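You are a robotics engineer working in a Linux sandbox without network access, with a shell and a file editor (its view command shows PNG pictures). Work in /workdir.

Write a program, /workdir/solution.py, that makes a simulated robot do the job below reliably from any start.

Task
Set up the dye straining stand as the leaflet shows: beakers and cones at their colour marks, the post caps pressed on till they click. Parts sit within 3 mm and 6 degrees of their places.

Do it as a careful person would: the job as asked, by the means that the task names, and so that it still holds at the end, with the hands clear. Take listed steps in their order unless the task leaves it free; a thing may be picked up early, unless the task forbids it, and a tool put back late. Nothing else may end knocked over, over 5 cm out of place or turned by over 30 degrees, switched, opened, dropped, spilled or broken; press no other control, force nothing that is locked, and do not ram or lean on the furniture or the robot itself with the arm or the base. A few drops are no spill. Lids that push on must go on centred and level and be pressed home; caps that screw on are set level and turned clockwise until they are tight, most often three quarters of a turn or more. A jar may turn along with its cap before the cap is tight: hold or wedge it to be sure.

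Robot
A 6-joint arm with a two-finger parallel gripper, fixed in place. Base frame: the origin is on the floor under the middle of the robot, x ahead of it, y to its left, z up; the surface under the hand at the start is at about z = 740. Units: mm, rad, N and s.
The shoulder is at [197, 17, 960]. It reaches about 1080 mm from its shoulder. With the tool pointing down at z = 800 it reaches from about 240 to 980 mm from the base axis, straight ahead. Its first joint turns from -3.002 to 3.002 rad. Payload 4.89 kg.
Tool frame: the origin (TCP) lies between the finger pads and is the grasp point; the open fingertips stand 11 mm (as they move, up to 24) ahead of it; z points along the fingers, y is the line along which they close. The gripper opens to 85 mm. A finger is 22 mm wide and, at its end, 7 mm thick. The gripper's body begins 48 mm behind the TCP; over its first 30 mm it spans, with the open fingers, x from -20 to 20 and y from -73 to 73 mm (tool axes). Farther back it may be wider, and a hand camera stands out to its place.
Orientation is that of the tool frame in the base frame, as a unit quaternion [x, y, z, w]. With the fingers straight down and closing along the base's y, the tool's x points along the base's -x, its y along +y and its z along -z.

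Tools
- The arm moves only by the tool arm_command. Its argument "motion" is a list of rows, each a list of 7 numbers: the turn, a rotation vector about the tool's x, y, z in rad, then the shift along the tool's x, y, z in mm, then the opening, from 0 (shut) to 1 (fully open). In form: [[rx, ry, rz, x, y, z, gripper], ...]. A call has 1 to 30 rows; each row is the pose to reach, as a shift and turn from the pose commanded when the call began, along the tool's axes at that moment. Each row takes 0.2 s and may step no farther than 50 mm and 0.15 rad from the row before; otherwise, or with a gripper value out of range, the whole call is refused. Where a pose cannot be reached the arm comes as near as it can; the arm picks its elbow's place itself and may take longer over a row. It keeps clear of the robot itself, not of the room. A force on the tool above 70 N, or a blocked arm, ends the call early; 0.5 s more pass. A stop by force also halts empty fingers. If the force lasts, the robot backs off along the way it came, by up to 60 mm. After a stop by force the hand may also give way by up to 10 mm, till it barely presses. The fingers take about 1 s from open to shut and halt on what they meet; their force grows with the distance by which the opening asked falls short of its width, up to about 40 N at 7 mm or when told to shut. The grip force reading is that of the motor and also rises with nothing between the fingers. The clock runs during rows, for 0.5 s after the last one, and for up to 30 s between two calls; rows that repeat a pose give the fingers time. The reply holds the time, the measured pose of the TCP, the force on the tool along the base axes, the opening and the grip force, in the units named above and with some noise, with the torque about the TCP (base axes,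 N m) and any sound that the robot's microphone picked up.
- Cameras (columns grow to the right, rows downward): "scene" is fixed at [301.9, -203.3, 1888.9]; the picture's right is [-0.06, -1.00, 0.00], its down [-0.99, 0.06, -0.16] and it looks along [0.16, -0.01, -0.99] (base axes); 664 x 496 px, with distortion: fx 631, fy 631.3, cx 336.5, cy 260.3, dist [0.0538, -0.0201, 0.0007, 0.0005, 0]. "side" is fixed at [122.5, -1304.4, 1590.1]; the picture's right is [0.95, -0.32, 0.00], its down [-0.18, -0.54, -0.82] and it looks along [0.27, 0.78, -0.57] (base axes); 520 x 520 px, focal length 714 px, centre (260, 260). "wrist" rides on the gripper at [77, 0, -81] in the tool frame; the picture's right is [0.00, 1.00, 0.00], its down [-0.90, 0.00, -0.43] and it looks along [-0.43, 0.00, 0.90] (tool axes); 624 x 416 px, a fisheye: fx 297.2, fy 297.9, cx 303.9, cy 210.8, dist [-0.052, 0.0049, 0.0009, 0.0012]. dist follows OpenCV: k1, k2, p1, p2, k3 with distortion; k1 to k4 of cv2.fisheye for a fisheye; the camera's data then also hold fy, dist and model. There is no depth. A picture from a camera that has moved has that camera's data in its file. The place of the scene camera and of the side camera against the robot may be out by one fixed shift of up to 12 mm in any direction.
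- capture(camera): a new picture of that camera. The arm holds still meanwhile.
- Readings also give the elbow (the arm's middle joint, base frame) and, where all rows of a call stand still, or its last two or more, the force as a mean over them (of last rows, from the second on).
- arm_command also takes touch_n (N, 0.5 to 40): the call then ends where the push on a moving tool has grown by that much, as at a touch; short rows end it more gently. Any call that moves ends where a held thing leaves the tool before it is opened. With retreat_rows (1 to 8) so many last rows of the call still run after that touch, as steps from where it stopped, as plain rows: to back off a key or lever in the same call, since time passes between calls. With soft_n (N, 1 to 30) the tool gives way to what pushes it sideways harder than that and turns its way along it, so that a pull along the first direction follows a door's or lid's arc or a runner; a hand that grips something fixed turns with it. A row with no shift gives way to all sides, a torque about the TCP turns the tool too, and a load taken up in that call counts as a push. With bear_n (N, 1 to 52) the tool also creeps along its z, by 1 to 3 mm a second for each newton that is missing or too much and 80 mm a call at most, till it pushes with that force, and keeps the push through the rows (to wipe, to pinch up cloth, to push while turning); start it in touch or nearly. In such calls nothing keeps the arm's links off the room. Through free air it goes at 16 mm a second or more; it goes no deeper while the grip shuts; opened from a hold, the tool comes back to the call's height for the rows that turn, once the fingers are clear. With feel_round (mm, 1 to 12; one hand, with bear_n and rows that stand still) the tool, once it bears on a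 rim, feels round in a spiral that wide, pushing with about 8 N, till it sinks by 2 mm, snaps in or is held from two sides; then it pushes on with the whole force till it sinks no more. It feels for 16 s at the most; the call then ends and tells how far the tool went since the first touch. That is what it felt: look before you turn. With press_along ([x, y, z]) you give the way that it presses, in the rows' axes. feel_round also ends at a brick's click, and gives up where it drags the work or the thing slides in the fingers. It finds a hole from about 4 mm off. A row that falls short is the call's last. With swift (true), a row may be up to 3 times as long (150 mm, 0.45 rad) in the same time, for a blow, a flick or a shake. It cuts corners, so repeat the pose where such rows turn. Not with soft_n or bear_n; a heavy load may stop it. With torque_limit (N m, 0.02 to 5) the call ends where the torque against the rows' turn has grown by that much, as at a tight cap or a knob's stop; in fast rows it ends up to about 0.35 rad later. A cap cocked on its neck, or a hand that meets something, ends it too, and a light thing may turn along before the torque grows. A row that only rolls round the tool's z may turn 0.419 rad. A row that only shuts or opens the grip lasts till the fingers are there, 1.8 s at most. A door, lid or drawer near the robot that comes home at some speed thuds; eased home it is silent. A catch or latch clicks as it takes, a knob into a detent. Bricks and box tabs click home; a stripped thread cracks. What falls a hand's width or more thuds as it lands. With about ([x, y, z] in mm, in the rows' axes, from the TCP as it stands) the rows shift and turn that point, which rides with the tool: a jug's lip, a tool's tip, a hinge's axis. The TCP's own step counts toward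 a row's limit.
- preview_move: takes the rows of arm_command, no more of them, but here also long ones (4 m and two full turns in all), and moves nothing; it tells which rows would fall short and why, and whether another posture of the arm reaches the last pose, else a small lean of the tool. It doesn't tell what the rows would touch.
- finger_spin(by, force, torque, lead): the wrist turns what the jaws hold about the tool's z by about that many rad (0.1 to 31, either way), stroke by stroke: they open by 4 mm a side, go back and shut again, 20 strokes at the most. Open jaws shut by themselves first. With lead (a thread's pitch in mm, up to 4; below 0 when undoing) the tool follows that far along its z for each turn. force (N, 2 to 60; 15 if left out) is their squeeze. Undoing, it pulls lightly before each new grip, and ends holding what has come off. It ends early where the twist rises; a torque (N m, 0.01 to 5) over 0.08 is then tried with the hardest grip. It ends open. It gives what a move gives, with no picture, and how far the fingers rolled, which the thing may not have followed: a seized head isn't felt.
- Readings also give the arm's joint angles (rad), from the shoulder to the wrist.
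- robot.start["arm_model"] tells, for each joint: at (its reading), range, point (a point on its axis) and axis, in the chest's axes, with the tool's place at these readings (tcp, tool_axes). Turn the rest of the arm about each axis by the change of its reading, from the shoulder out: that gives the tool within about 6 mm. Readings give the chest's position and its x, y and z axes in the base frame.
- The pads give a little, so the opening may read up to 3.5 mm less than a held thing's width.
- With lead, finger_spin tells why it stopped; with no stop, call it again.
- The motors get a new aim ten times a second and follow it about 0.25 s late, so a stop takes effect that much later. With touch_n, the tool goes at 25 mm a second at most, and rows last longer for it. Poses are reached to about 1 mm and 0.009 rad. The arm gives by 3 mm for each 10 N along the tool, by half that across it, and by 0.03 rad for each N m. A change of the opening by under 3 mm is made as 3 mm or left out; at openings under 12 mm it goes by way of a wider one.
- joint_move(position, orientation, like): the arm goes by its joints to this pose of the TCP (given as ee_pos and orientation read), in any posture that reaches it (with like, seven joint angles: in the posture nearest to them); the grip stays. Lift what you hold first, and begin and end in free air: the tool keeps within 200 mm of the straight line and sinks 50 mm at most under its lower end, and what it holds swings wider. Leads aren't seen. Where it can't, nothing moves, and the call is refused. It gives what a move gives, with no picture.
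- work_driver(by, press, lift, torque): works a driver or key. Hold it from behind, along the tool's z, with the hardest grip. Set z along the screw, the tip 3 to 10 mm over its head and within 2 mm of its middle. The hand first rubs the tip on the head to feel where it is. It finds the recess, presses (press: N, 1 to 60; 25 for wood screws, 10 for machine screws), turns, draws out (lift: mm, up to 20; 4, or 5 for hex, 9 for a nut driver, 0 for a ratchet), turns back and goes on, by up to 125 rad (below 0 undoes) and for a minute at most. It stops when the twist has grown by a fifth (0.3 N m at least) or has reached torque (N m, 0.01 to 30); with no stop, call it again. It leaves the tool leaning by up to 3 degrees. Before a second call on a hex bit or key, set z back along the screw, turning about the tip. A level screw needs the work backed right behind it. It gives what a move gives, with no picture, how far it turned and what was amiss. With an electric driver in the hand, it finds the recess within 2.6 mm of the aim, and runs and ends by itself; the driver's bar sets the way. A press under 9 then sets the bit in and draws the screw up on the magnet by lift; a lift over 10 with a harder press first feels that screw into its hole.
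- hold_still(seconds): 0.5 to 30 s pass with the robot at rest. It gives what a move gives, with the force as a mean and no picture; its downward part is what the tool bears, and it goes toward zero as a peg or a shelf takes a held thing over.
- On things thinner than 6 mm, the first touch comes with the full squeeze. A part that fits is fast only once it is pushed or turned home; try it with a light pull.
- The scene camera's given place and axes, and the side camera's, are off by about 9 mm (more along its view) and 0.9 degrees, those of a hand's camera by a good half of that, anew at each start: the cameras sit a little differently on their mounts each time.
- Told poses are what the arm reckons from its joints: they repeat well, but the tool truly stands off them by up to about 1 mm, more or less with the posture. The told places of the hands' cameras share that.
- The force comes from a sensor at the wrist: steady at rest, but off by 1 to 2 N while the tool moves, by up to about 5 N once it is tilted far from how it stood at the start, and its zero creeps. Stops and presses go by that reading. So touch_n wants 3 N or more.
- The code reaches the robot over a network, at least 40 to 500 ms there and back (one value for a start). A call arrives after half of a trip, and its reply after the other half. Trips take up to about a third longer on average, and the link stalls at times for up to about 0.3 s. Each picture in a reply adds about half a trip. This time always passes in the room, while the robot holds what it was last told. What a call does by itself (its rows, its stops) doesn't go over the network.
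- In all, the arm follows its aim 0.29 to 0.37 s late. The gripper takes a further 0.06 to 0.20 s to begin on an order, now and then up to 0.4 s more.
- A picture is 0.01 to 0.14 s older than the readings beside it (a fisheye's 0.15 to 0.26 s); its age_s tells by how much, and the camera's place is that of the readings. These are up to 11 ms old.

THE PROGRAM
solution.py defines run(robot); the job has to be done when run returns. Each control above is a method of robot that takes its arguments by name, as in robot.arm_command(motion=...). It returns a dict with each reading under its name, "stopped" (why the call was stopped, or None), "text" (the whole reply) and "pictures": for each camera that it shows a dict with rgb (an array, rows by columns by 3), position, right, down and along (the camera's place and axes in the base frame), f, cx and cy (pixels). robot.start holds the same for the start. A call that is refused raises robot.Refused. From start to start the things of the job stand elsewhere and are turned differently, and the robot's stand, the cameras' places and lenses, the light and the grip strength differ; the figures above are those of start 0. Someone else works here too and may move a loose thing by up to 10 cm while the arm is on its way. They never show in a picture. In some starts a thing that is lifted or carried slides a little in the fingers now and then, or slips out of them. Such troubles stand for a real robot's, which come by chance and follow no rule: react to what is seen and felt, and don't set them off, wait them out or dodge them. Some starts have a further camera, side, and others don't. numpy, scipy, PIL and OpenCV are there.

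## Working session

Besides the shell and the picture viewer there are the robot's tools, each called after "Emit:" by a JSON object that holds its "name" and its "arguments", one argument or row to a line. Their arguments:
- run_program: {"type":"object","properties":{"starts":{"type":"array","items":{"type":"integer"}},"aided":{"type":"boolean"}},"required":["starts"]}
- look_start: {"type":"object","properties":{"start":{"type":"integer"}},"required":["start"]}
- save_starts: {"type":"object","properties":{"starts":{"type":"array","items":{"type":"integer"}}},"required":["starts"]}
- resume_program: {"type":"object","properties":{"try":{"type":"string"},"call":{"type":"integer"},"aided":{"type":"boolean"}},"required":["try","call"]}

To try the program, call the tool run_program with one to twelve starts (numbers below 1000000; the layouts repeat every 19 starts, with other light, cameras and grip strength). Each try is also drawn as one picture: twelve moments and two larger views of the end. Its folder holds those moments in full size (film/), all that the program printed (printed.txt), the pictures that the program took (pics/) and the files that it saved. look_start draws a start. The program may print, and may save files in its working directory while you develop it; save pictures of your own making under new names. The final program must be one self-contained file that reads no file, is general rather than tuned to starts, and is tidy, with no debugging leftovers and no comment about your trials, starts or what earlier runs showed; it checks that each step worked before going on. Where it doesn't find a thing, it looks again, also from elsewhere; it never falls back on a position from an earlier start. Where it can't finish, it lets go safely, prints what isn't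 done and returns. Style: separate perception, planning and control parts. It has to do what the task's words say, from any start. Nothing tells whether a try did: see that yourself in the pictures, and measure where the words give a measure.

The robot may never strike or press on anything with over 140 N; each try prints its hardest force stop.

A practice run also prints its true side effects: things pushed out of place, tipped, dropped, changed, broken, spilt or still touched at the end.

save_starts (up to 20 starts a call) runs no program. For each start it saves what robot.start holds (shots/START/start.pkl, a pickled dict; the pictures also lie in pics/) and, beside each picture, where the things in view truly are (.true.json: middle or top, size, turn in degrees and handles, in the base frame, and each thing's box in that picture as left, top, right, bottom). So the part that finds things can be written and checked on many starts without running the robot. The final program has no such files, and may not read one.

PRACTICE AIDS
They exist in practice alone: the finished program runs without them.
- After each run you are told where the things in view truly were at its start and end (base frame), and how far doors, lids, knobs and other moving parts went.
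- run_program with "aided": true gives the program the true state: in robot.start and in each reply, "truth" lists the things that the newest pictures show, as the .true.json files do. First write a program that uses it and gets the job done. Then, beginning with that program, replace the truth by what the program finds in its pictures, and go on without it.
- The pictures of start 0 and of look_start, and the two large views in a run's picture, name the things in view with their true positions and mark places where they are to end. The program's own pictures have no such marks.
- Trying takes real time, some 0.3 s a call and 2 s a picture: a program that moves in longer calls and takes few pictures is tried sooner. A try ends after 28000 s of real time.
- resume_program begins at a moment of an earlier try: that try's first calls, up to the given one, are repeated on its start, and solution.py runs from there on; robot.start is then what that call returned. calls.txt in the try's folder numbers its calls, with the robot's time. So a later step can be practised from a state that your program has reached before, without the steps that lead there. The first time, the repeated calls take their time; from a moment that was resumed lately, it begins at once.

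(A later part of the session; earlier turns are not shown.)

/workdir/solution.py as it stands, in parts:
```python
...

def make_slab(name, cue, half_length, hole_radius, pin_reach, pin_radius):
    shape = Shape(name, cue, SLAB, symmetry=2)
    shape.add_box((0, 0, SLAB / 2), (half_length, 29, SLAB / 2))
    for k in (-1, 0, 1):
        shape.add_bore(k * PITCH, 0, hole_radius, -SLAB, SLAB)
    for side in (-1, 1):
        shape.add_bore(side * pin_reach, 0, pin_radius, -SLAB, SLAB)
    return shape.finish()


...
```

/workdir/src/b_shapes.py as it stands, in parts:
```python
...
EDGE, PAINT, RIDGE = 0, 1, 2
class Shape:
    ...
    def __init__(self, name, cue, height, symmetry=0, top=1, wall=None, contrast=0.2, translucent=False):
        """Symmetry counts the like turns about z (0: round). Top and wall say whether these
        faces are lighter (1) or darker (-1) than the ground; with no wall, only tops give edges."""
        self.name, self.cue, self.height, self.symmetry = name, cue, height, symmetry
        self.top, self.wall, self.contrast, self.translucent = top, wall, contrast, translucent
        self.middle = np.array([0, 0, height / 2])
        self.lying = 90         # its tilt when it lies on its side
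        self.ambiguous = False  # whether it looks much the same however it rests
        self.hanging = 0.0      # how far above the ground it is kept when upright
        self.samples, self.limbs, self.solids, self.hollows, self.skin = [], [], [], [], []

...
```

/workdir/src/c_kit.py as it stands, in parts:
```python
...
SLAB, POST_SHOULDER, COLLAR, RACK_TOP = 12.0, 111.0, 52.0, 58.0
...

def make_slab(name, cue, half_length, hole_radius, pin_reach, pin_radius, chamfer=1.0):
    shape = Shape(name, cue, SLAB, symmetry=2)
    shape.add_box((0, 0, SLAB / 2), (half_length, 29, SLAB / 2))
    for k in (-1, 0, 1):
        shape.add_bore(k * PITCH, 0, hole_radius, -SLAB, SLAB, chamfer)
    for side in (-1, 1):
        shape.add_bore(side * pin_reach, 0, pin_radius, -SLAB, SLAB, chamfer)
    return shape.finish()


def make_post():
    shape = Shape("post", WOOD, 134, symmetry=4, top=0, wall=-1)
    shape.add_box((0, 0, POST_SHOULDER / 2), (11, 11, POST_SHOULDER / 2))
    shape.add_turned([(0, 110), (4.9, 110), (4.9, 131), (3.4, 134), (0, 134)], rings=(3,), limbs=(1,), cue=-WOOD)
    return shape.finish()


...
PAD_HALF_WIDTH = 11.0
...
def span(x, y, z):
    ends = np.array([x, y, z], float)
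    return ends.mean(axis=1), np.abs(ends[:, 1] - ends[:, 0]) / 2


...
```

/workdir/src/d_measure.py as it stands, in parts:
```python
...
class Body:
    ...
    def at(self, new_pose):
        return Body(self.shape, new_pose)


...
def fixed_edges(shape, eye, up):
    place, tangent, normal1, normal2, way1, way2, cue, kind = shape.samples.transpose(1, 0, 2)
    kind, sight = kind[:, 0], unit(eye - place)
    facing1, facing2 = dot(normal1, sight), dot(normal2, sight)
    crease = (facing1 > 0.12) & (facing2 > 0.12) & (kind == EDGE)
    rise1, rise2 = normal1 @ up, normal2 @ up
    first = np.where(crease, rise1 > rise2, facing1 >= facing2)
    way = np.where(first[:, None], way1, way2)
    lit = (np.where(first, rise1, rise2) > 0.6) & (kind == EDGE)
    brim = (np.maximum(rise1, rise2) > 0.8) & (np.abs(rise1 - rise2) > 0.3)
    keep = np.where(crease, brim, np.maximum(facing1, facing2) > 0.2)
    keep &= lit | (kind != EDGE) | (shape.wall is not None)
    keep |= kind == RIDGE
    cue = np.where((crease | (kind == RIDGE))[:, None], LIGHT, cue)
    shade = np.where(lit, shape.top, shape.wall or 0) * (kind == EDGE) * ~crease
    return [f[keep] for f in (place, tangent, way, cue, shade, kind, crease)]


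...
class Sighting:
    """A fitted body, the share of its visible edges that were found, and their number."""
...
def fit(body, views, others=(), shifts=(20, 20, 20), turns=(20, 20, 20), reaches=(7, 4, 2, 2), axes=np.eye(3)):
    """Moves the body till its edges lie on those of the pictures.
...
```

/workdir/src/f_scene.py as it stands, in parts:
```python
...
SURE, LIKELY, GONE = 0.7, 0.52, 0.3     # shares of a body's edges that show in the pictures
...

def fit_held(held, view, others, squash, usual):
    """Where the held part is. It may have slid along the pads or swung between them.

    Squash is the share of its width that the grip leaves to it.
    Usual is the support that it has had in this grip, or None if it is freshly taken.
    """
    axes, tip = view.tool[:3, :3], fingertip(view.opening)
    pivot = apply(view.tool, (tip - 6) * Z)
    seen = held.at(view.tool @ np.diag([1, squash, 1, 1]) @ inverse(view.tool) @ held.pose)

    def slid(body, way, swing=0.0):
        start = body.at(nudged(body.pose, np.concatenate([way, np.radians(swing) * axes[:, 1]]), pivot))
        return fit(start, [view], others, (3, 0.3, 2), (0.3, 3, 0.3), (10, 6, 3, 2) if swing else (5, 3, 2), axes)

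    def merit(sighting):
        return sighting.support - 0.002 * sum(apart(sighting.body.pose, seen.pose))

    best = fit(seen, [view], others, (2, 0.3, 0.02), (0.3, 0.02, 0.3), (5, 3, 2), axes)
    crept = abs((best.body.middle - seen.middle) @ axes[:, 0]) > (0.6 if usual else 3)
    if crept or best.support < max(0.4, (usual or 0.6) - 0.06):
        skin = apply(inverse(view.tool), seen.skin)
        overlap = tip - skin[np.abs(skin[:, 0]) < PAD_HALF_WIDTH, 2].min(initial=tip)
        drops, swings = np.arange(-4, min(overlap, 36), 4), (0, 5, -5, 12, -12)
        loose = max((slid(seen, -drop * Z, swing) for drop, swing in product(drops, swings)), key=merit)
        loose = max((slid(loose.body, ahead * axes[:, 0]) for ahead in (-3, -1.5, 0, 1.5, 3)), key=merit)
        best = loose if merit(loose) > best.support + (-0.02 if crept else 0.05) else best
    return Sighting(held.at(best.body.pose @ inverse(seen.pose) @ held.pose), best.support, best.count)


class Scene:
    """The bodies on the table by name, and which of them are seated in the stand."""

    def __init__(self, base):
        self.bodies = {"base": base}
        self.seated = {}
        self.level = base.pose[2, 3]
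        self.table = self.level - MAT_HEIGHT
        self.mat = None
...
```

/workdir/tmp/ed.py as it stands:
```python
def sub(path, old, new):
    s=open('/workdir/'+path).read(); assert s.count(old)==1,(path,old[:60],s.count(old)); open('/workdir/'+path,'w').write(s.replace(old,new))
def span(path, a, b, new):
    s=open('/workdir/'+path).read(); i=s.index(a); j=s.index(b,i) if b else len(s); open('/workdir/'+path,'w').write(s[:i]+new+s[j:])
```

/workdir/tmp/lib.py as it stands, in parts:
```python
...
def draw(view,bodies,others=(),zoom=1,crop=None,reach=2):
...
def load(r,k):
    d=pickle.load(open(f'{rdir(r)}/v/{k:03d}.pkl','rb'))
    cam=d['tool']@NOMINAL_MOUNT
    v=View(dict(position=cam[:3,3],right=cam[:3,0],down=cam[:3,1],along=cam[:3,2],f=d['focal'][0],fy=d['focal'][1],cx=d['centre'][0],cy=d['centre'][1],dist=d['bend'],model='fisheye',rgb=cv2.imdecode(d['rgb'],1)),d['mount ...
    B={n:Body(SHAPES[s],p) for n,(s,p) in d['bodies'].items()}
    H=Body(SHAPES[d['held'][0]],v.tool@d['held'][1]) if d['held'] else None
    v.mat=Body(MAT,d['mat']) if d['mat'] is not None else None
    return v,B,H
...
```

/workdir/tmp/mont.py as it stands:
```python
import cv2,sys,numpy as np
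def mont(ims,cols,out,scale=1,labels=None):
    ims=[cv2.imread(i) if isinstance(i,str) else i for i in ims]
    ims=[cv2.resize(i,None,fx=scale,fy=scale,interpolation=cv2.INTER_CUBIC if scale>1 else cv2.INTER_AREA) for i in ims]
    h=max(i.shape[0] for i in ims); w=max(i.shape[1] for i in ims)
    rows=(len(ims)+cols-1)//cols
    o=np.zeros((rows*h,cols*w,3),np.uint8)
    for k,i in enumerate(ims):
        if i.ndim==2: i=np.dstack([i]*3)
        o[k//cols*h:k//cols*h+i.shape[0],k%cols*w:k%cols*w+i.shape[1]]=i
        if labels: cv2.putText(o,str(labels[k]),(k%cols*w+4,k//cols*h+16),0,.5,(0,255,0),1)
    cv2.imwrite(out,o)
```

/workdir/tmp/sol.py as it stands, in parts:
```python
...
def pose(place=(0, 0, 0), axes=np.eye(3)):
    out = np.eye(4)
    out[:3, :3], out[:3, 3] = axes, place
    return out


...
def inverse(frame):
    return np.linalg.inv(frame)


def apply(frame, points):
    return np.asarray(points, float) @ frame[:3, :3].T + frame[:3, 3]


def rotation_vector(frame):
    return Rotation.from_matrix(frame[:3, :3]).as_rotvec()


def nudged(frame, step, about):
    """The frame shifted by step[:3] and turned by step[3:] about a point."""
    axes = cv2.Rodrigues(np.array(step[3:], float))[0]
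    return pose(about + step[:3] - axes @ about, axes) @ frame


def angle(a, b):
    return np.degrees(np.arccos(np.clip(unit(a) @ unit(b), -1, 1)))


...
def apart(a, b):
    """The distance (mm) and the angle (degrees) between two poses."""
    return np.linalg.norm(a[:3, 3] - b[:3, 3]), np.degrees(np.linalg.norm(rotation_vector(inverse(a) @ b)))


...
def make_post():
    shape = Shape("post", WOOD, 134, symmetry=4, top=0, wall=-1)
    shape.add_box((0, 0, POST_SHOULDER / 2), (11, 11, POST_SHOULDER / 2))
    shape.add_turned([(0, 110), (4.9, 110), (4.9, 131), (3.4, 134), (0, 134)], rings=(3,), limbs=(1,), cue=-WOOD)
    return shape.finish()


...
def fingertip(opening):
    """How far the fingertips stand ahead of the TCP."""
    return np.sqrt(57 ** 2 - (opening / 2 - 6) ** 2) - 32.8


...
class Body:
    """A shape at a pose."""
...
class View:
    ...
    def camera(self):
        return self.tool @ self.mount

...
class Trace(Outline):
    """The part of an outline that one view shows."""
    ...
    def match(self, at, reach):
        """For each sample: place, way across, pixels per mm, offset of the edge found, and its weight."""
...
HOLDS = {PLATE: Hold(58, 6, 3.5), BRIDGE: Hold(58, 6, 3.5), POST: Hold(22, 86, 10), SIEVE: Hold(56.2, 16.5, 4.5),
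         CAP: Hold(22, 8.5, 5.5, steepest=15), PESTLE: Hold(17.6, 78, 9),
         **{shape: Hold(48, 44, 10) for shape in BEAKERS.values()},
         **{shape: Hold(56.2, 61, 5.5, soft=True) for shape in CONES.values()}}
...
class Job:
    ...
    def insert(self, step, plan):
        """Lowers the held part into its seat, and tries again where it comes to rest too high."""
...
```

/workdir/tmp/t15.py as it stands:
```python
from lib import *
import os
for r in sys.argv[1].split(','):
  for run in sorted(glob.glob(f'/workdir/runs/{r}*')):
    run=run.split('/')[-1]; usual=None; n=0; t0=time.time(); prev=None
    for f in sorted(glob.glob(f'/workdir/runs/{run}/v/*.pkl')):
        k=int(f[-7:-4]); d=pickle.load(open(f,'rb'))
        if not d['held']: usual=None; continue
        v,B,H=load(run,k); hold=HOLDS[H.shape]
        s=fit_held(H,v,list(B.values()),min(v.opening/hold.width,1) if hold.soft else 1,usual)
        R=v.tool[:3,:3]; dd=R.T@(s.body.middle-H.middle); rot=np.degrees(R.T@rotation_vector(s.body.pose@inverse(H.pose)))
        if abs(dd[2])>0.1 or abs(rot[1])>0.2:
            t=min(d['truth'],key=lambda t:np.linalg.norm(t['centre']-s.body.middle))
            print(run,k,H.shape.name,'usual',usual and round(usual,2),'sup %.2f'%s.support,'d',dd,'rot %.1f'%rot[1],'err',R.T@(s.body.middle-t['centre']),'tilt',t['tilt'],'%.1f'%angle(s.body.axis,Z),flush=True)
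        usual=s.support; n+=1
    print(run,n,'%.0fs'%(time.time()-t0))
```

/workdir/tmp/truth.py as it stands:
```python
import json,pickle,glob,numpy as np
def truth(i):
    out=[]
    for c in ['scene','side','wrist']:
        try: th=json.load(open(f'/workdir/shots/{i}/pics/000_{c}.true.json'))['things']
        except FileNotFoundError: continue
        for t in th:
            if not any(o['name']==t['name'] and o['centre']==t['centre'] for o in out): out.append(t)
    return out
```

View /workdir/tmp/a.png

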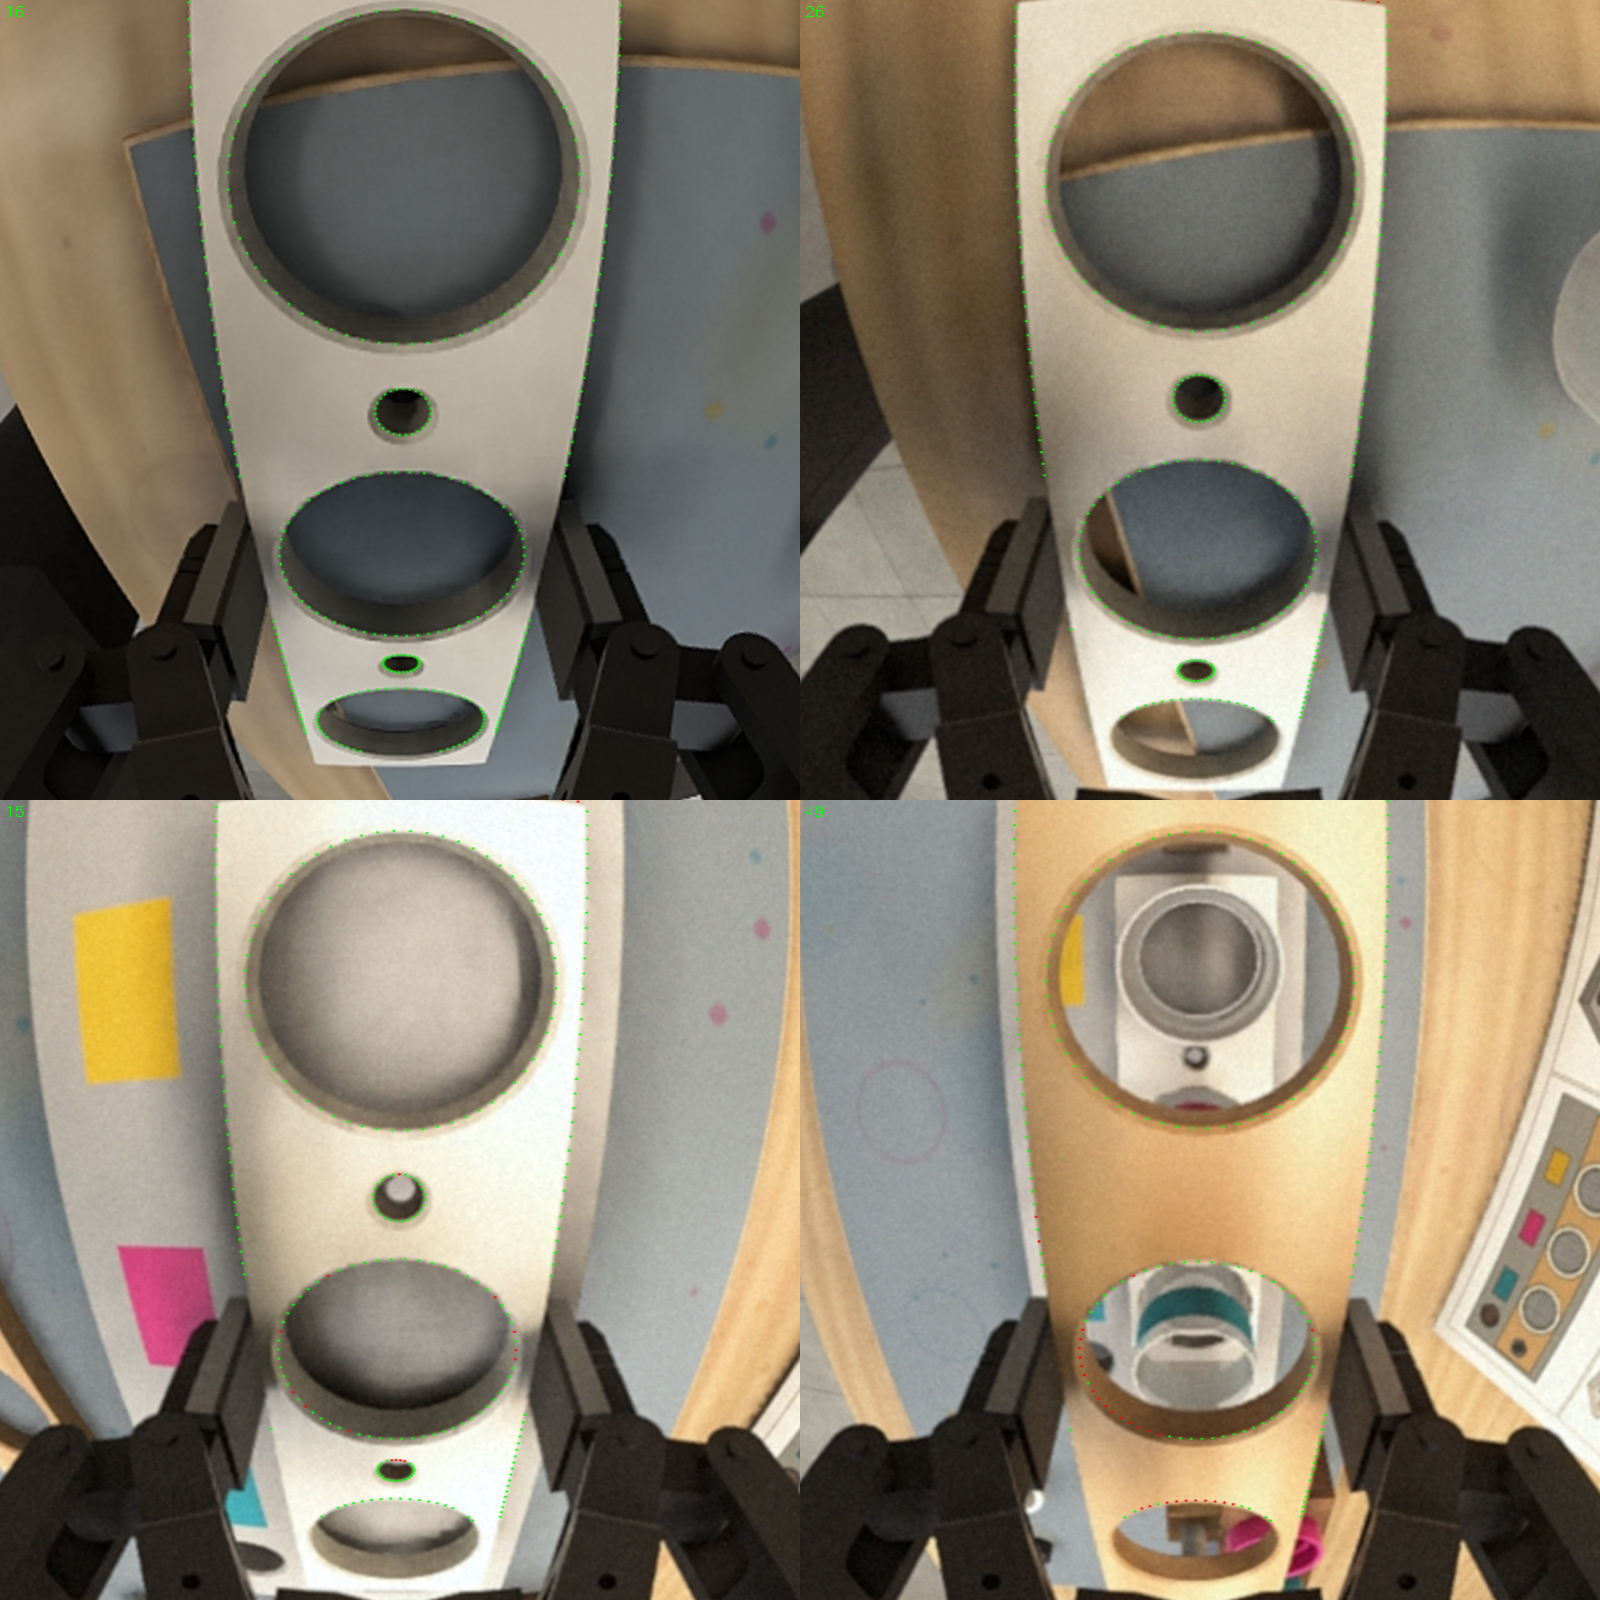

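```bash
cd /workdir && python3 - <<'E'
import sys; sys.path.insert(0,'tmp')
from ed import *
sub('src/c_kit.py',"hole_radius, -SLAB, SLAB, chamfer)","hole_radius, -SLAB, SLAB, chamfer=1)")
sub('src/c_kit.py',"pin_radius, -SLAB, SLAB, chamfer)","pin_radius, -SLAB, SLAB, chamfer=1)")
sub('src/c_kit.py',"pin_reach, pin_radius, chamfer=1.0):","pin_reach, pin_radius):")
sub('src/d_measure.py',"""    shade = np.where(lit, shape.top, shape.wall or 0) * (kind == EDGE) * ~crease
""","""    shade = np.where(crease, -shape.shadowed, np.where(lit, shape.top, shape.wall or 0) * (kind == EDGE))
""")
sub('src/b_shapes.py',"""        self.hanging = 0.0 ""","""        self.shadowed = False   # whether the hand's shadow may make its top darker than its walls
        self.hanging = 0.0 """)
sub('src/c_kit.py',"""symmetry=4, top=0, wall=-1)
""","""symmetry=4, top=0, wall=-1)
    shape.shadowed = True
""")
span('src/f_scene.py',"    def slid(body, way, swing=0.0):","    return Sighting(held.at(",'''    def slid(body, reaches, ahead=0.0, deeper=0.0, swing=0.0):
        step = np.concatenate([axes @ (ahead, 0, deeper), np.radians(swing) * axes[:, 1]])
        return fit(body.at(nudged(body.pose, step, pivot)), [view], others, (3, 0.3, 2), (1, 3, 0.4), reaches, axes)

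    def merit(sighting):
        return sighting.support - 0.002 * sum(apart(sighting.body.pose, seen.pose))

    best = fit(seen, [view], others, (2, 0.3, 0.02), (0.3, 0.02, 0.3), (5, 3, 2), axes)
    crept = abs((best.body.middle - seen.middle) @ axes[:, 0]) * bool(usual)
    if crept > 0.6 or best.support < max(0.4, (usual or 0.6) - 0.06):
        skin = apply(inverse(view.tool), seen.skin)
        overlap = tip - skin[np.abs(skin[:, 0]) < PAD_HALF_WIDTH, 2].min(initial=tip)
        starts = product((0, 6, -6), np.arange(-10, min(overlap, 36), 5), (0, 8, -8))
        rough = sorted((slid(seen, (8, 4), *start) for start in starts), key=merit)[-3:] + [best]
        loose = max((slid(start.body, (5, 3, 2), ahead) for start in rough for ahead in (0, 1.5, -1.5)), key=merit)
        lead = 0.15 if not usual else -0.02 if crept > 1.2 else 0.04
        best = loose if merit(loose) > best.support + lead else best
''')
E
cd tmp; (python3 t15.py 012_start33,012_start1,012_start31 > a.log &  python3 t15.py 012_start2,012_start30 > b.log; wait; cat a.log b.log)
```

```text
012_start33 13 well plate usual 0.76 sup 0.72 d [-0.33 -0.03 -0.09] rot -0.2 err [ 1.16  0.17 -0.02] tilt 0 0.3
012_start33 23 post usual 0.78 sup 0.84 d [-1.74  0.72 22.26] rot 4.4 err [0.4  0.48 0.56] tilt 5 4.5
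012_start33 24 post usual 0.84 sup 0.83 d [-0.16  0.09 10.45] rot 3.6 err [-0.04 -0.27  1.23] tilt 3 3.8
012_start33 25 post usual 0.83 sup 0.83 d [0.17 0.14 9.96] rot 3.6 err [0.07 0.63 0.87] tilt 3 3.5
012_start33 26 post usual 0.83 sup 0.84 d [0.48 0.04 9.67] rot 3.8 err [-0.22  0.51  0.68] tilt 3 3.4
012_start33 27 post usual 0.84 sup 0.83 d [-0.21  0.27  9.89] rot 4.2 err [0.62 0.4  1.13] tilt 4 3.9
012_start33 38 post usual 0.76 sup 0.78 d [-2.63 -0.11  2.17] rot 2.7 err [-13.22   0.79 -19.25] tilt 178 2.5
012_start33 14 9s
012_start15 13 well plate usual 0.97 sup 0.86 d [-0.96 -0.01 -0.39] rot 10.8 err [-0.16 -0.99  0.04] tilt 11 11.2
012_start15 14 well plate usual 0.86 sup 0.90 d [-1.27 -0.02  0.08] rot 6.4 err [ 0.   -0.57 -0.26] tilt 6 6.0
012_start15 15 well plate usual 0.9 sup 0.92 d [-0.66  0.33  0.7 ] rot -0.7 err [ 0.3  -0.33  0.59] tilt 1 0.7
012_start15 16 well plate usual 0.92 sup 0.92 d [-0.64  0.3   0.71] rot -0.7 err [ 0.18 -0.51 -0.27] tilt 1 0.6
012_start15 17 well plate usual 0.92 sup 0.92 d [-0.65  0.3   0.72] rot -0.7 err [ 0.02 -0.65  0.14] tilt 1 0.9
012_start15 18 well plate usual 0.92 sup 0.92 d [-0.66  0.29  0.71] rot -0.7 err [ 0.16 -0.53  0.47] tilt 0 0.4
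012_start15 19 well plate usual 0.92 sup 0.91 d [-0.67  0.3   0.73] rot -0.7 err [-0.09 -0.91  0.41] tilt 1 1.2
012_start15 20 well plate usual 0.91 sup 0.89 d [-0.68  0.34  0.71] rot -0.7 err [ 0.1  -0.28  0.35] tilt 0 0.5
012_start15 21 well plate usual 0.89 sup 0.92 d [-0.68  0.31  0.72] rot -0.6 err [ 0.01 -0.38  0.01] tilt 1 0.9
012_start15 22 well plate usual 0.92 sup 0.92 d [-0.63  0.3   0.72] rot -0.7 err [ 0.68 -0.48  0.09] tilt 1 0.9
012_start15 31 post usual 0.85 sup 0.85 d [-0.32  0.02 -4.17] rot 1.7 err [ 0.61  0.2  -3.91] tilt 0 1.8
012_start15 32 post usual 0.85 sup 0.84 d [ 0.39 -0.03 -1.21] rot 0.1 err [ 1.32  0.29 -0.81] tilt 0 0.3
012_start15 61 cap usual 0.67 sup 0.65 d [-1.39  0.09  1.96] rot 0.7 err [-0.09  0.65  0.92] tilt 0 0.9
012_start15 62 cap usual 0.65 sup 0.64 d [-1.12  0.02  1.86] rot 0.7 err [0.05 0.4  0.72] tilt 0 1.0
012_start15 108 pestle usual None sup 0.56 d [ 2.35 -0.09 -9.51] rot -11.1 err [  3.82   0.04 -12.62] tilt 84 95.4
012_start15 109 pestle usual 0.56 sup 0.72 d [ 3.42 -0.68 -2.06] rot 6.9 err [ 2.08  0.11 -8.88] tilt 12 6.7
012_start15 114 pestle usual 0.69 sup 0.81 d [-0.82 -0.    0.72] rot 3.2 err [ 0.91 -0.37  0.8 ] tilt 1 3.3
012_start15 66 27s
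012_start17 20 post usual 0.72 sup 0.78 d [ 0.8   0.02 -3.54] rot -1.3 err [ 0.39  0.14 -2.77] tilt 0 1.1
012_start17 92 pestle usual 0.83 sup 0.82 d [ 0.81  0.05 -1.7 ] rot 0.1 err [ 0.72  0.24 -1.18] tilt 0 0.4
012_start17 93 pestle usual 0.82 sup 0.75 d [ 0.22  0.   -1.  ] rot 0.4 err [ 0.85 -0.2  -0.59] tilt 0 0.6
012_start17 50 8s
012_start18 13 well plate usual 0.94 sup 0.75 d [-0.42 -0.04 -0.36] rot -0.2 err [-0.25  0.49  0.53] tilt 0 0.2
012_start18 45 bridge usual 0.84 sup 0.71 d [-0.92 -0.03  0.26] rot -0.4 err [-0.78  0.97  0.79] tilt 0 0.4
012_start18 46 bridge usual 0.71 sup 0.88 d [-0.89  0.22  0.29] rot -0.3 err [-0.62  0.22  0.78] tilt 1 0.8
012_start18 75 sieve usual 0.65 sup 0.70 d [ 0.84 -0.15 -1.29] rot 0.1 err [-0.67 -0.15  0.2 ] tilt 1 0.5
012_start18 76 sieve usual 0.7 sup 0.69 d [ 0.95 -0.22 -1.37] rot 0.1 err [-1.    0.06  0.17] tilt 0 0.2
012_start18 50 7s
012_start19 13 well plate usual 0.95 sup 0.79 d [-0.43 -0.07  6.18] rot -0.0 err [-0.69  1.21  0.05] tilt 0 0.6
012_start19 38 teal beaker usual 0.9 sup 0.93 d [ 1.83  0.15 -0.89] rot -0.1 err [-0.29  0.28  0.01] tilt 0 0.2
012_start19 68 teal cone usual 0.55 sup 0.65 d [0.42 0.02 4.12] rot -0.6 err [-0.55  0.64  0.28] tilt 0 0.6
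012_start19 73 sieve usual 0.77 sup 0.74 d [ 0.7   0.07 -1.15] rot -0.1 err [-1.02  0.09 -0.57] tilt 0 0.2
012_start19 74 sieve usual 0.74 sup 0.74 d [ 0.71 -0.05 -1.19] rot -0.0 err [-0.79 -0.06 -0.08] tilt 0 0.3
012_start19 48 5s
012_start31 13 well plate usual 0.95 sup 0.76 d [-0.38 -0.02 -0.07] rot -0.6 err [-0.29 -0.99  1.07] tilt 1 0.8
012_start31 46 bridge usual 0.86 sup 0.79 d [-0.24  0.07 -0.72] rot -0.3 err [-0.08 -1.16  1.29] tilt 1 1.3
012_start31 99 pestle usual 0.82 sup 0.78 d [ 0.54  0.04 -1.11] rot 0.0 err [ 1.97  0.15 -0.19] tilt 1 0.5
012_start31 51 7s
012_start20 13 well plate usual 0.95 sup 0.78 d [-0.47 -0.01 -0.15] rot -0.5 err [-1.48 -0.02  0.36] tilt 1 1.0
012_start20 44 bridge usual 0.76 sup 0.68 d [-0.88  0.    0.38] rot -0.3 err [-1.8  -0.38  0.91] tilt 0 0.4
012_start20 45 bridge usual 0.68 sup 0.88 d [-0.94  0.08  0.33] rot -0.3 err [-1.58 -0.34  1.16] tilt 0 0.4
012_start20 50 6s
012_start22 20 post usual 0.82 sup 0.87 d [ 0.24  0.01 -1.65] rot 0.3 err [-1.88 -0.56 -0.57] tilt 0 0.2
012_start22 21 post usual 0.87 sup 0.82 d [ 0.71  0.   -4.02] rot -1.6 err [-1.25 -0.74 -3.1 ] tilt 0 2.0
012_start22 31 yellow beaker usual 0.83 sup 0.80 d [ 0.49  0.01 -0.72] rot 0.1 err [-0.4  -0.14  0.35] tilt 1 0.7
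012_start22 35 pink beaker usual 0.91 sup 0.89 d [-0.02  0.18 -4.75] rot -0.2 err [-0.85 -0.14  0.58] tilt 0 0.2
012_start22 36 pink beaker usual 0.89 sup 0.84 d [ 3.19  0.24 -8.55] rot -3.5 err [-0.57 -0.94 -0.05] tilt 4 3.4
012_start22 48 bridge usual 0.85 sup 0.74 d [-0.2  -0.02 -0.57] rot -0.1 err [-1.24 -0.65  0.92] tilt 1 0.7
012_start22 51 10s
012_start26 13 well plate usual 0.87 sup 0.76 d [-0.77 -0.08  0.26] rot -0.4 err [0.14 1.26 0.18] tilt 0 0.4
012_start26 14 well plate usual 0.76 sup 0.89 d [-0.89  0.13  0.33] rot -0.4 err [ 0.02  0.85 -0.14] tilt 0 0.4
012_start26 15 well plate usual 0.89 sup 0.93 d [-0.87  0.1   0.34] rot -0.4 err [ 0.92  0.79 -0.45] tilt 0 0.5
012_start26 16 well plate usual 0.93 sup 0.89 d [-0.91  0.05  0.31] rot -0.3 err [ 0.39  0.87 -0.16] tilt 0 0.4
012_start26 17 well plate usual 0.89 sup 0.95 d [-0.84  0.07  0.31] rot -0.2 err [ 0.34  1.05 -0.18] tilt 0 0.6
012_start26 21 post usual 0.76 sup 0.86 d [-0.65 -0.03 -0.73] rot -0.4 err [-0.8  -0.37 -1.21] tilt 0 0.5
012_start26 23 post usual 0.83 sup 0.82 d [ 1.5  -0.06 -5.65] rot -3.6 err [ 0.72 -0.51 -5.61] tilt 0 3.7
012_start26 48 bridge usual 0.83 sup 0.74 d [ 0.37 -0.17 -0.19] rot -0.7 err [ 0.24  0.8  -0.06] tilt 1 1.5
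012_start26 59 12s
012_start27 48 cap usual 0.75 sup 0.64 d [-1.7   0.08  2.29] rot 1.3 err [  -0.66    2.4  -115.77] tilt 0 1.8
012_start27 52 cap usual None sup 0.47 d [  6.93   0.04 -11.2 ] rot -7.2 err [ 5.32  0.33 -9.56] tilt 180 172.6
012_start27 64 yellow cone usual 0.58 sup 0.52 d [-0.41  0.31  0.77] rot 0.0 err [2.   0.06 0.81] tilt 0 0.8
012_start27 65 yellow cone usual 0.52 sup 0.51 d [-1.64  0.2   1.73] rot -0.7 err [1.19 0.82 1.78] tilt 0 0.4
012_start27 89 sieve usual 0.62 sup 0.83 d [-0.65  0.19  1.42] rot 0.5 err [0.57 0.88 1.12] tilt 1 1.0
012_start27 90 sieve usual 0.83 sup 0.87 d [-0.62  0.22  1.39] rot 0.5 err [1.38 0.5  1.45] tilt 0 0.6
012_start27 95 pestle usual 0.73 sup 0.72 d [ 1.5   0.11 -5.91] rot 5.8 err [ 2.1   1.67 -3.98] tilt 1 6.2
012_start27 52 10s
012_start28 13 well plate usual 0.84 sup 0.71 d [-0.11 -0.09 -0.87] rot -0.5 err [ 0.03 -0.96  0.98] tilt 1 1.0
012_start28 33 pink beaker usual 0.86 sup 0.78 d [-0.24  0.08 -0.18] rot -0.6 err [ 0.57 -0.09  0.78] tilt 0 0.6
012_start28 43 bridge usual 0.8 sup 0.73 d [-0.8  -0.26  0.1 ] rot -0.6 err [-0.08 -0.2   0.96] tilt 0 1.2
012_start28 44 bridge usual 0.73 sup 0.83 d [-0.62  0.32  0.32] rot -0.6 err [-0.42  0.    0.89] tilt 1 1.0
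012_start28 52 cap usual None sup 0.49 d [ 4.72  0.08 -9.65] rot -4.4 err [ 3.79 -0.3  -8.48] tilt 180 175.7
012_start28 56 cap usual 0.8 sup 0.74 d [-2.04  0.33  2.44] rot -2.7 err [-1.16 -0.52  2.43] tilt 0 2.9
012_start28 52 7s
012_start30 13 well plate usual 0.93 sup 0.76 d [-0.32  0.   -0.36] rot -0.3 err [-0.08 -1.74  0.52] tilt 0 0.4
012_start30 43 bridge usual 0.9 sup 0.74 d [-0.68 -0.   -0.1 ] rot -0.6 err [-0.17 -1.1   0.43] tilt 1 1.1
012_start30 52 7s
```

```bash
cd /workdir/tmp && cat > t16.py <<'E'
from lib import *
ims=[];labs=[]
for c in sys.argv[1].split(','):
    r,k=c.split(':'); k=int(k)
    v,B,H=load('012_start'+r if '_' not in r else r,k)
    s=fit(H,[v],list(B.values()),(2,.3,.02),(.3,.02,.3),(5,3,2),v.tool[:3,:3]); print(c,'%.2f'%s.support,s.count,v.tool[:3,:3].T@(s.body.middle-H.middle))
    im=draw(v,[s.body],list(B.values())+[s.body],float(sys.argv[2]),(apply(v.tool,(0,0,float(sys.argv[4]))),int(sys.argv[3])))
    ims.append(im); labs.append(c)
mont(ims,min(len(ims),int(1700/im.shape[1])),'/workdir/tmp/a.png',1,labs)
E
python3 t16.py 15:31,17:20,22:21,26:23,27:95,15:114,15:108,27:52 2.3 90 35
```

```text
15:31 0.78 97 [-0.07  0.   -0.  ]
17:20 0.60 68 [ 0.12  0.03 -0.  ]
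22:21 0.67 75 [ 0.16 -0.03 -0.  ]
26:23 0.75 71 [-0.52  0.07 -0.  ]
27:95 0.62 74 [ 0.03 -0.   -0.  ]
15:114 0.63 94 [-0.27  0.06 -0.  ]
15:108 0.35 24 [-0.58 -0.16 -0.  ]
27:52 0.24 63 [-0.45 -0.1  -0.  ]
```

View /workdir/tmp/a.png

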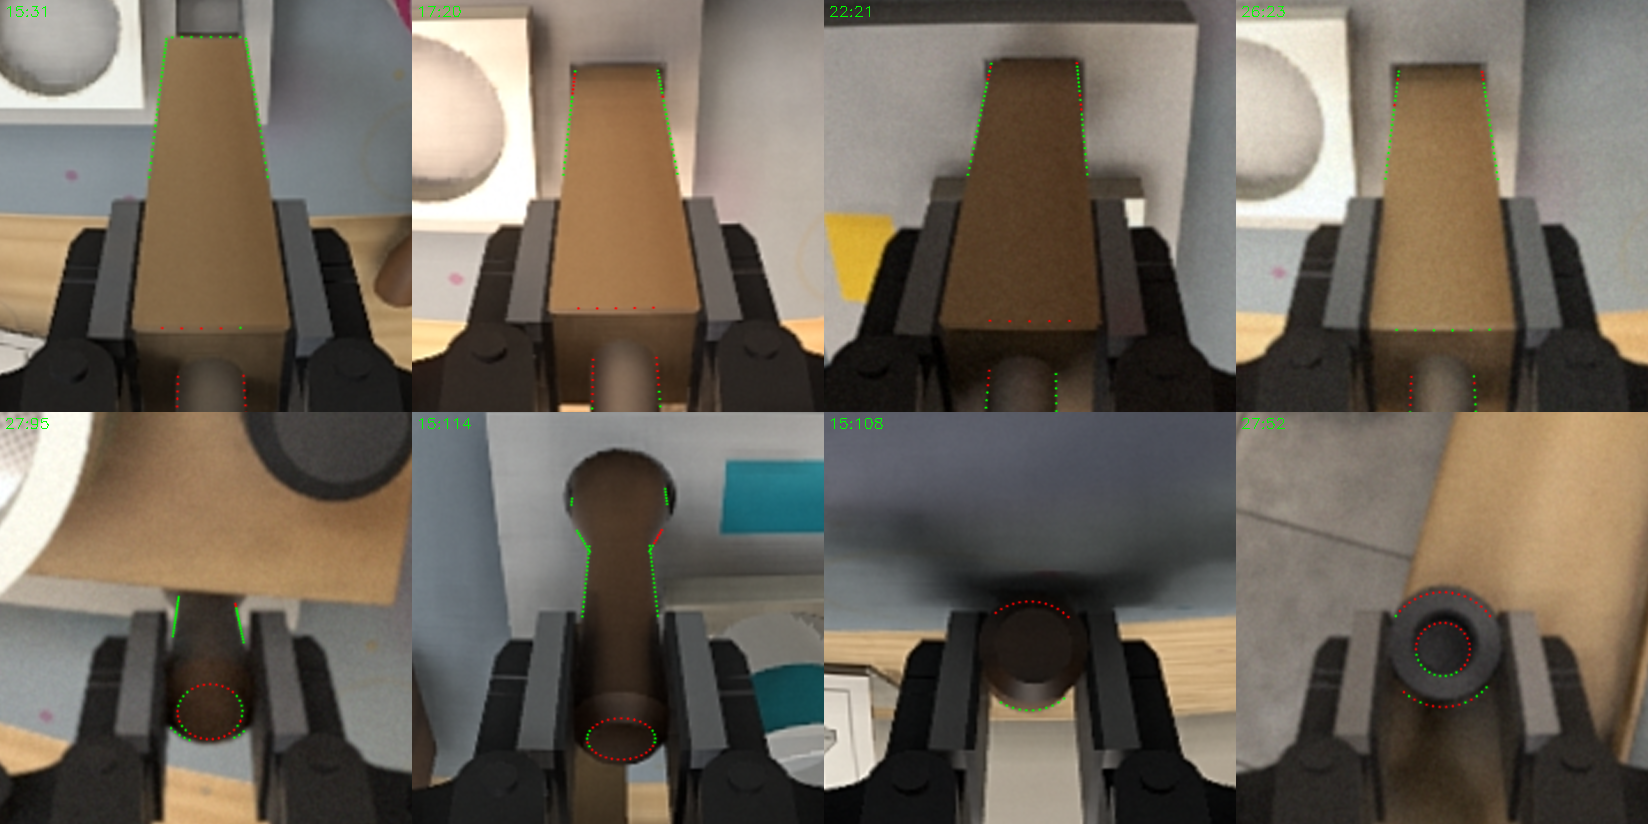

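```bash
cd /workdir && python3 - <<'E'
import sys; sys.path.insert(0,'tmp')
from ed import *
span('src/f_scene.py',"def fit_held(","class Scene:",'''def steadiness(held, view, earlier, others):
    """Of the held part's edges that would tell of a slide, the share that shows just where it did earlier."""
    trace = Trace(held, view, others)
    if len(trace.place) < 4:
        return 1.0
    _, across, _, offset, weight = trace.match(held.pose, 3)
    trace.view, trace.eye = earlier, earlier.camera[:3, 3]
    *_, offset_then, weight_then = trace.match(earlier.tool @ inverse(view.tool) @ held.pose, 3)
    telling = (1 - (across @ view.tool[:3, 1]) ** 2) ** 2 * weight_then
    stayed = (np.abs(offset - offset_then) < 0.8) & (weight > 0.1)
    return (telling @ stayed + 0.5) / (telling.sum() + 0.5)


def fit_held(held, view, others, squash, earlier):
    """Where the held part is. It may have slid along the pads or swung between them.

    Squash is the share of its width that the grip leaves to it. Earlier is the last view in this grip, if any.
    """
    axes, tip = view.tool[:3, :3], fingertip(view.opening)
    pivot = apply(view.tool, (tip - 6) * Z)
    seen = held.at(view.tool @ np.diag([1, squash, 1, 1]) @ inverse(view.tool) @ held.pose)

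    def slid(body, reaches, ahead=0.0, deeper=0.0, swing=0.0):
        step = np.concatenate([axes @ (ahead, 0, deeper), np.radians(swing) * axes[:, 1]])
        return fit(body.at(nudged(body.pose, step, pivot)), [view], others, (3, 0.3, 2), (1, 3, 0.4), reaches, axes)

    def merit(sighting):
        return sighting.support - 0.002 * sum(apart(sighting.body.pose, seen.pose))

    best = fit(seen, [view], others, (2, 0.3, 0.02), (0.3, 0.02, 0.3), (5, 3, 2), axes)
    if steadiness(seen, view, earlier, others) < 0.6 if earlier else best.support < 0.4:
        skin = apply(inverse(view.tool), seen.skin)
        overlap = tip - skin[np.abs(skin[:, 0]) < PAD_HALF_WIDTH, 2].min(initial=tip)
        starts = product((0, 6, -6), np.arange(-10, min(overlap, 36), 5), (0, 8, -8))
        rough = sorted((slid(seen, (8, 4), *start) for start in starts), key=merit)[-3:] + [best]
        loose = max((slid(start.body, (5, 3, 2), ahead) for start in rough for ahead in (0, 1.5, -1.5)), key=merit)
        best = loose if merit(loose) > (best.support - 0.02 if earlier else SURE - 0.05) else best
    return Sighting(held.at(best.body.pose @ inverse(seen.pose) @ held.pose), best.support, best.count)


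''')
E
cd tmp && cat > t15.py <<'E'
from lib import *
import collections
_st=sol.steadiness; last=[None]
def st(*a):
    last[0]=_st(*a); return last[0]
sol.steadiness=st
S=collections.defaultdict(list)
for r in sys.argv[1].split(','):
  for run in sorted(glob.glob(f'/workdir/runs/{r}*')):
    run=run.split('/')[-1]; usual=None; n=0; t0=time.time(); prev=None
    for f in sorted(glob.glob(f'/workdir/runs/{run}/v/*.pkl')):
        k=int(f[-7:-4]); d=pickle.load(open(f,'rb'))
        if not d['held']: usual=None; continue
        v,B,H=load(run,k); hold=HOLDS[H.shape]; last[0]=None
        if usual: H=H.at(v.tool@rel)
        s=fit_held(H,v,list(B.values()),min(v.opening/hold.width,1) if hold.soft else 1,usual)
        R=v.tool[:3,:3]; dd=R.T@(s.body.middle-H.middle); rot=np.degrees(R.T@rotation_vector(s.body.pose@inverse(H.pose)))
        if last[0] is not None: S[H.shape.name.split()[-1]].append(last[0])
        if abs(dd[2])>0.5 or abs(rot[1])>0.8 or abs(dd[0])>1:
            t=min(d['truth'],key=lambda t:np.linalg.norm(t['centre']-s.body.middle))
            print(run,k,H.shape.name,'steady',last[0] and round(last[0],2),'sup %.2f'%s.support,'d',dd,'rot %.1f'%rot[1],'err',R.T@(s.body.middle-t['centre']),'tilt',t['tilt'],'%.1f'%angle(s.body.axis,Z),flush=True)
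        usual=v; n+=1; rel=inverse(v.tool)@(s.body.pose if s.support>.4 else H.pose)
for k,x in S.items(): print(k,len(x),np.sort(x)[:8],np.median(x))
E
(python3 t15.py 012_start33,012_start1,012_start31 > a.log &  python3 t15.py 012_start2,012_start30 > b.log; wait; cat a.log b.log)
```

```text
012_start33 23 post steady 0.03 sup 0.83 d [-1.78  0.72 22.29] rot 4.5 err [0.36 0.48 0.59] tilt 5 4.5
012_start33 37 post steady None sup 0.76 d [-3.85  0.17 -0.  ] rot -0.0 err [-14.17  -0.72 -23.39] tilt 106 76.1
012_start15 13 well plate steady 0.11 sup 0.86 d [-0.22 -0.02 -0.39] rot 10.8 err [-0.15 -0.98  0.03] tilt 11 11.2
012_start15 14 well plate steady 0.11 sup 0.90 d [-0.12 -0.02 -0.24] rot 6.6 err [ 0.   -0.57 -0.26] tilt 6 6.0
012_start15 51 teal beaker steady 0.26 sup 0.91 d [-0.09  0.13 -0.59] rot -0.0 err [ 0.81 -0.17 -0.12] tilt 0 0.2
012_start17 62 yellow cone steady 0.59 sup 0.61 d [-0.53  0.08  1.16] rot -0.4 err [-0.78 -0.03  1.02] tilt 1 0.2
012_start19 13 well plate steady 0.22 sup 0.79 d [ 0.   -0.06  6.2 ] rot -0.0 err [-0.69  1.21  0.05] tilt 0 0.6
012_start19 38 teal beaker steady 0.01 sup 0.93 d [ 1.83  0.15 -0.89] rot -0.1 err [-0.29  0.28  0.01] tilt 0 0.2
012_start19 68 teal cone steady 0.04 sup 0.65 d [0.42 0.02 4.12] rot -0.6 err [-0.55  0.64  0.28] tilt 0 0.6
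012_start31 83 sieve steady None sup 0.82 d [1.06 0.21 0.  ] rot 0.0 err [ 1.66 -0.78  1.25] tilt 0 0.2
plate 24 [0.11 0.11 0.22 0.75 0.83 0.88 0.89 0.89] 0.9489427625109278
post 30 [0.03 0.61 0.63 0.71 0.73 0.73 0.79 0.81] 0.9315145583846328
beaker 30 [0.01 0.26 0.88 0.89 0.89 0.89 0.89 0.91] 0.9606604346403471
bridge 10 [0.86 0.88 0.89 0.9  0.9  0.94 0.96 0.97] 0.9192842998320552
cap 21 [0.76 0.79 0.87 0.93 0.94 0.95 0.95 0.98] 0.9821113354044964
cone 30 [0.04 0.59 0.71 0.73 0.83 0.83 0.84 0.84] 0.8783201843842021
sieve 30 [0.84 0.84 0.85 0.86 0.86 0.9  0.9  0.92] 0.944472986327582
pestle 12 [0.76 0.78 0.79 0.85 0.85 0.86 0.86 0.88] 0.8632793676605837
012_start20 92 pestle steady 0.58 sup 0.78 d [0.69 0.03 3.41] rot -2.7 err [ 2.29 -1.28  4.09] tilt 0 2.7
012_start22 12 well plate steady None sup 0.96 d [-1.07 -0.24 -0.01] rot 0.0 err [ 0.23 -0.07  0.33] tilt 0 0.1
012_start22 35 pink beaker steady 0.02 sup 0.89 d [-0.02  0.18 -4.75] rot -0.2 err [-0.85 -0.14  0.58] tilt 0 0.2
012_start26 20 post steady None sup 0.76 d [-1.51 -0.32 -0.  ] rot -0.0 err [-1.35  0.34 -0.02] tilt 0 0.4
012_start26 37 pink beaker steady None sup 0.89 d [ 1.1  -0.18  0.  ] rot 0.0 err [ 0.27  0.31 -0.36] tilt 0 0.3
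012_start26 42 teal beaker steady None sup 0.89 d [ 1.22 -0.34  0.  ] rot -0.0 err [-0.31  0.35 -0.29] tilt 0 0.2
012_start26 62 cap steady 0.51 sup 0.73 d [ 0.24 -0.17  2.77] rot 9.0 err [-0.56  1.94  2.53] tilt 79 87.9
012_start27 53 cap steady 0.56 sup 0.72 d [-0.22  0.26  1.68] rot -0.4 err [0.06 0.03 2.4 ] tilt 99 98.4
012_start28 56 cap steady 0.6 sup 0.74 d [-2.04  0.33  2.44] rot -2.7 err [-1.16 -0.52  2.43] tilt 0 2.9
012_start30 53 cap steady 0.45 sup 0.84 d [0.23 0.12 2.56] rot 10.3 err [-0.01 -1.52  2.  ] tilt 79 89.3
plate 16 [0.8  0.83 0.89 0.89 0.9  0.92 0.93 0.93] 0.9322644067631032
post 28 [0.24 0.68 0.76 0.94 0.94 0.95 0.97 0.98] 0.9985040591333725
beaker 36 [0.02 0.8  0.83 0.83 0.85 0.86 0.88 0.89] 0.9494667414935369
bridge 12 [0.79 0.82 0.88 0.89 0.91 0.91 0.91 0.94] 0.9081290580429645
cap 33 [0.45 0.51 0.56 0.6  0.64 0.82 0.83 0.84] 0.9293784747241365
cone 36 [0.73 0.73 0.74 0.76 0.77 0.78 0.8  0.8 ] 0.8973106370543298
sieve 36 [0.88 0.88 0.93 0.94 0.94 0.94 0.94 0.94] 0.9754803549709061
pestle 12 [0.58 0.68 0.69 0.71 0.75 0.75 0.76 0.78] 0.7552079460990238
```

```bash
cd /workdir && sed -i 's/others) < 0.6 if earlier/others) < 0.4 if earlier/' src/f_scene.py && cd tmp && cat > t18.py <<'E'
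from lib import *
cs=[]
for run in sorted(glob.glob('/workdir/runs/012_*')):
    run=run.split('/')[-1]; was=None
    for k in range(15,36):
        try: d=pickle.load(open(f'/workdir/runs/{run}/v/{k:03d}.pkl','rb'))
        except FileNotFoundError: break
        h=d['held'] and d['held'][0]
        if h=='post' and not was: cs.append(load(run,k))
        was=h
for sh,top in ((0,111),(1,110.5),(1,111),(1,111.5),(1,112)):
    sol.POST_SHOULDER=top; S=sol.make_post(); S.shadowed=bool(sh); res=[]
    for v,B,H in cs:
        R=v.tool[:3,:3]; s=fit(Body(S,H.pose),[v],list(B.values()),(2,.3,.02),(.3,.02,.3),(5,3,2),R)
        f=fit(Body(S,H.pose),[v],list(B.values()),(2,.3,2),(.3,.02,.3),(5,3,2),R)
        res.append([s.support,(R.T@(s.body.middle-H.middle))[0],*(R.T@(f.body.middle-H.middle))[[0,2]]])
    print(sh,top,len(cs),np.mean(res,0),np.std(res,0))
E
python3 t18.py
```

```text
0 111 24 [ 0.76 -0.07  0.02 -0.38] [0.04 0.41 0.48 0.74]
1 110.5 24 [ 0.77 -0.09  0.05 -0.59] [0.04 0.42 0.54 0.91]
1 111 24 [ 0.78 -0.17  0.05 -0.6 ] [0.04 0.49 0.61 0.75]
1 111.5 24 [ 0.8  -0.13 -0.02 -0.36] [0.05 0.42 0.55 0.63]
1 112 24 [ 0.79  0.03  0.06 -0.08] [0.05 0.38 0.47 0.53]
```

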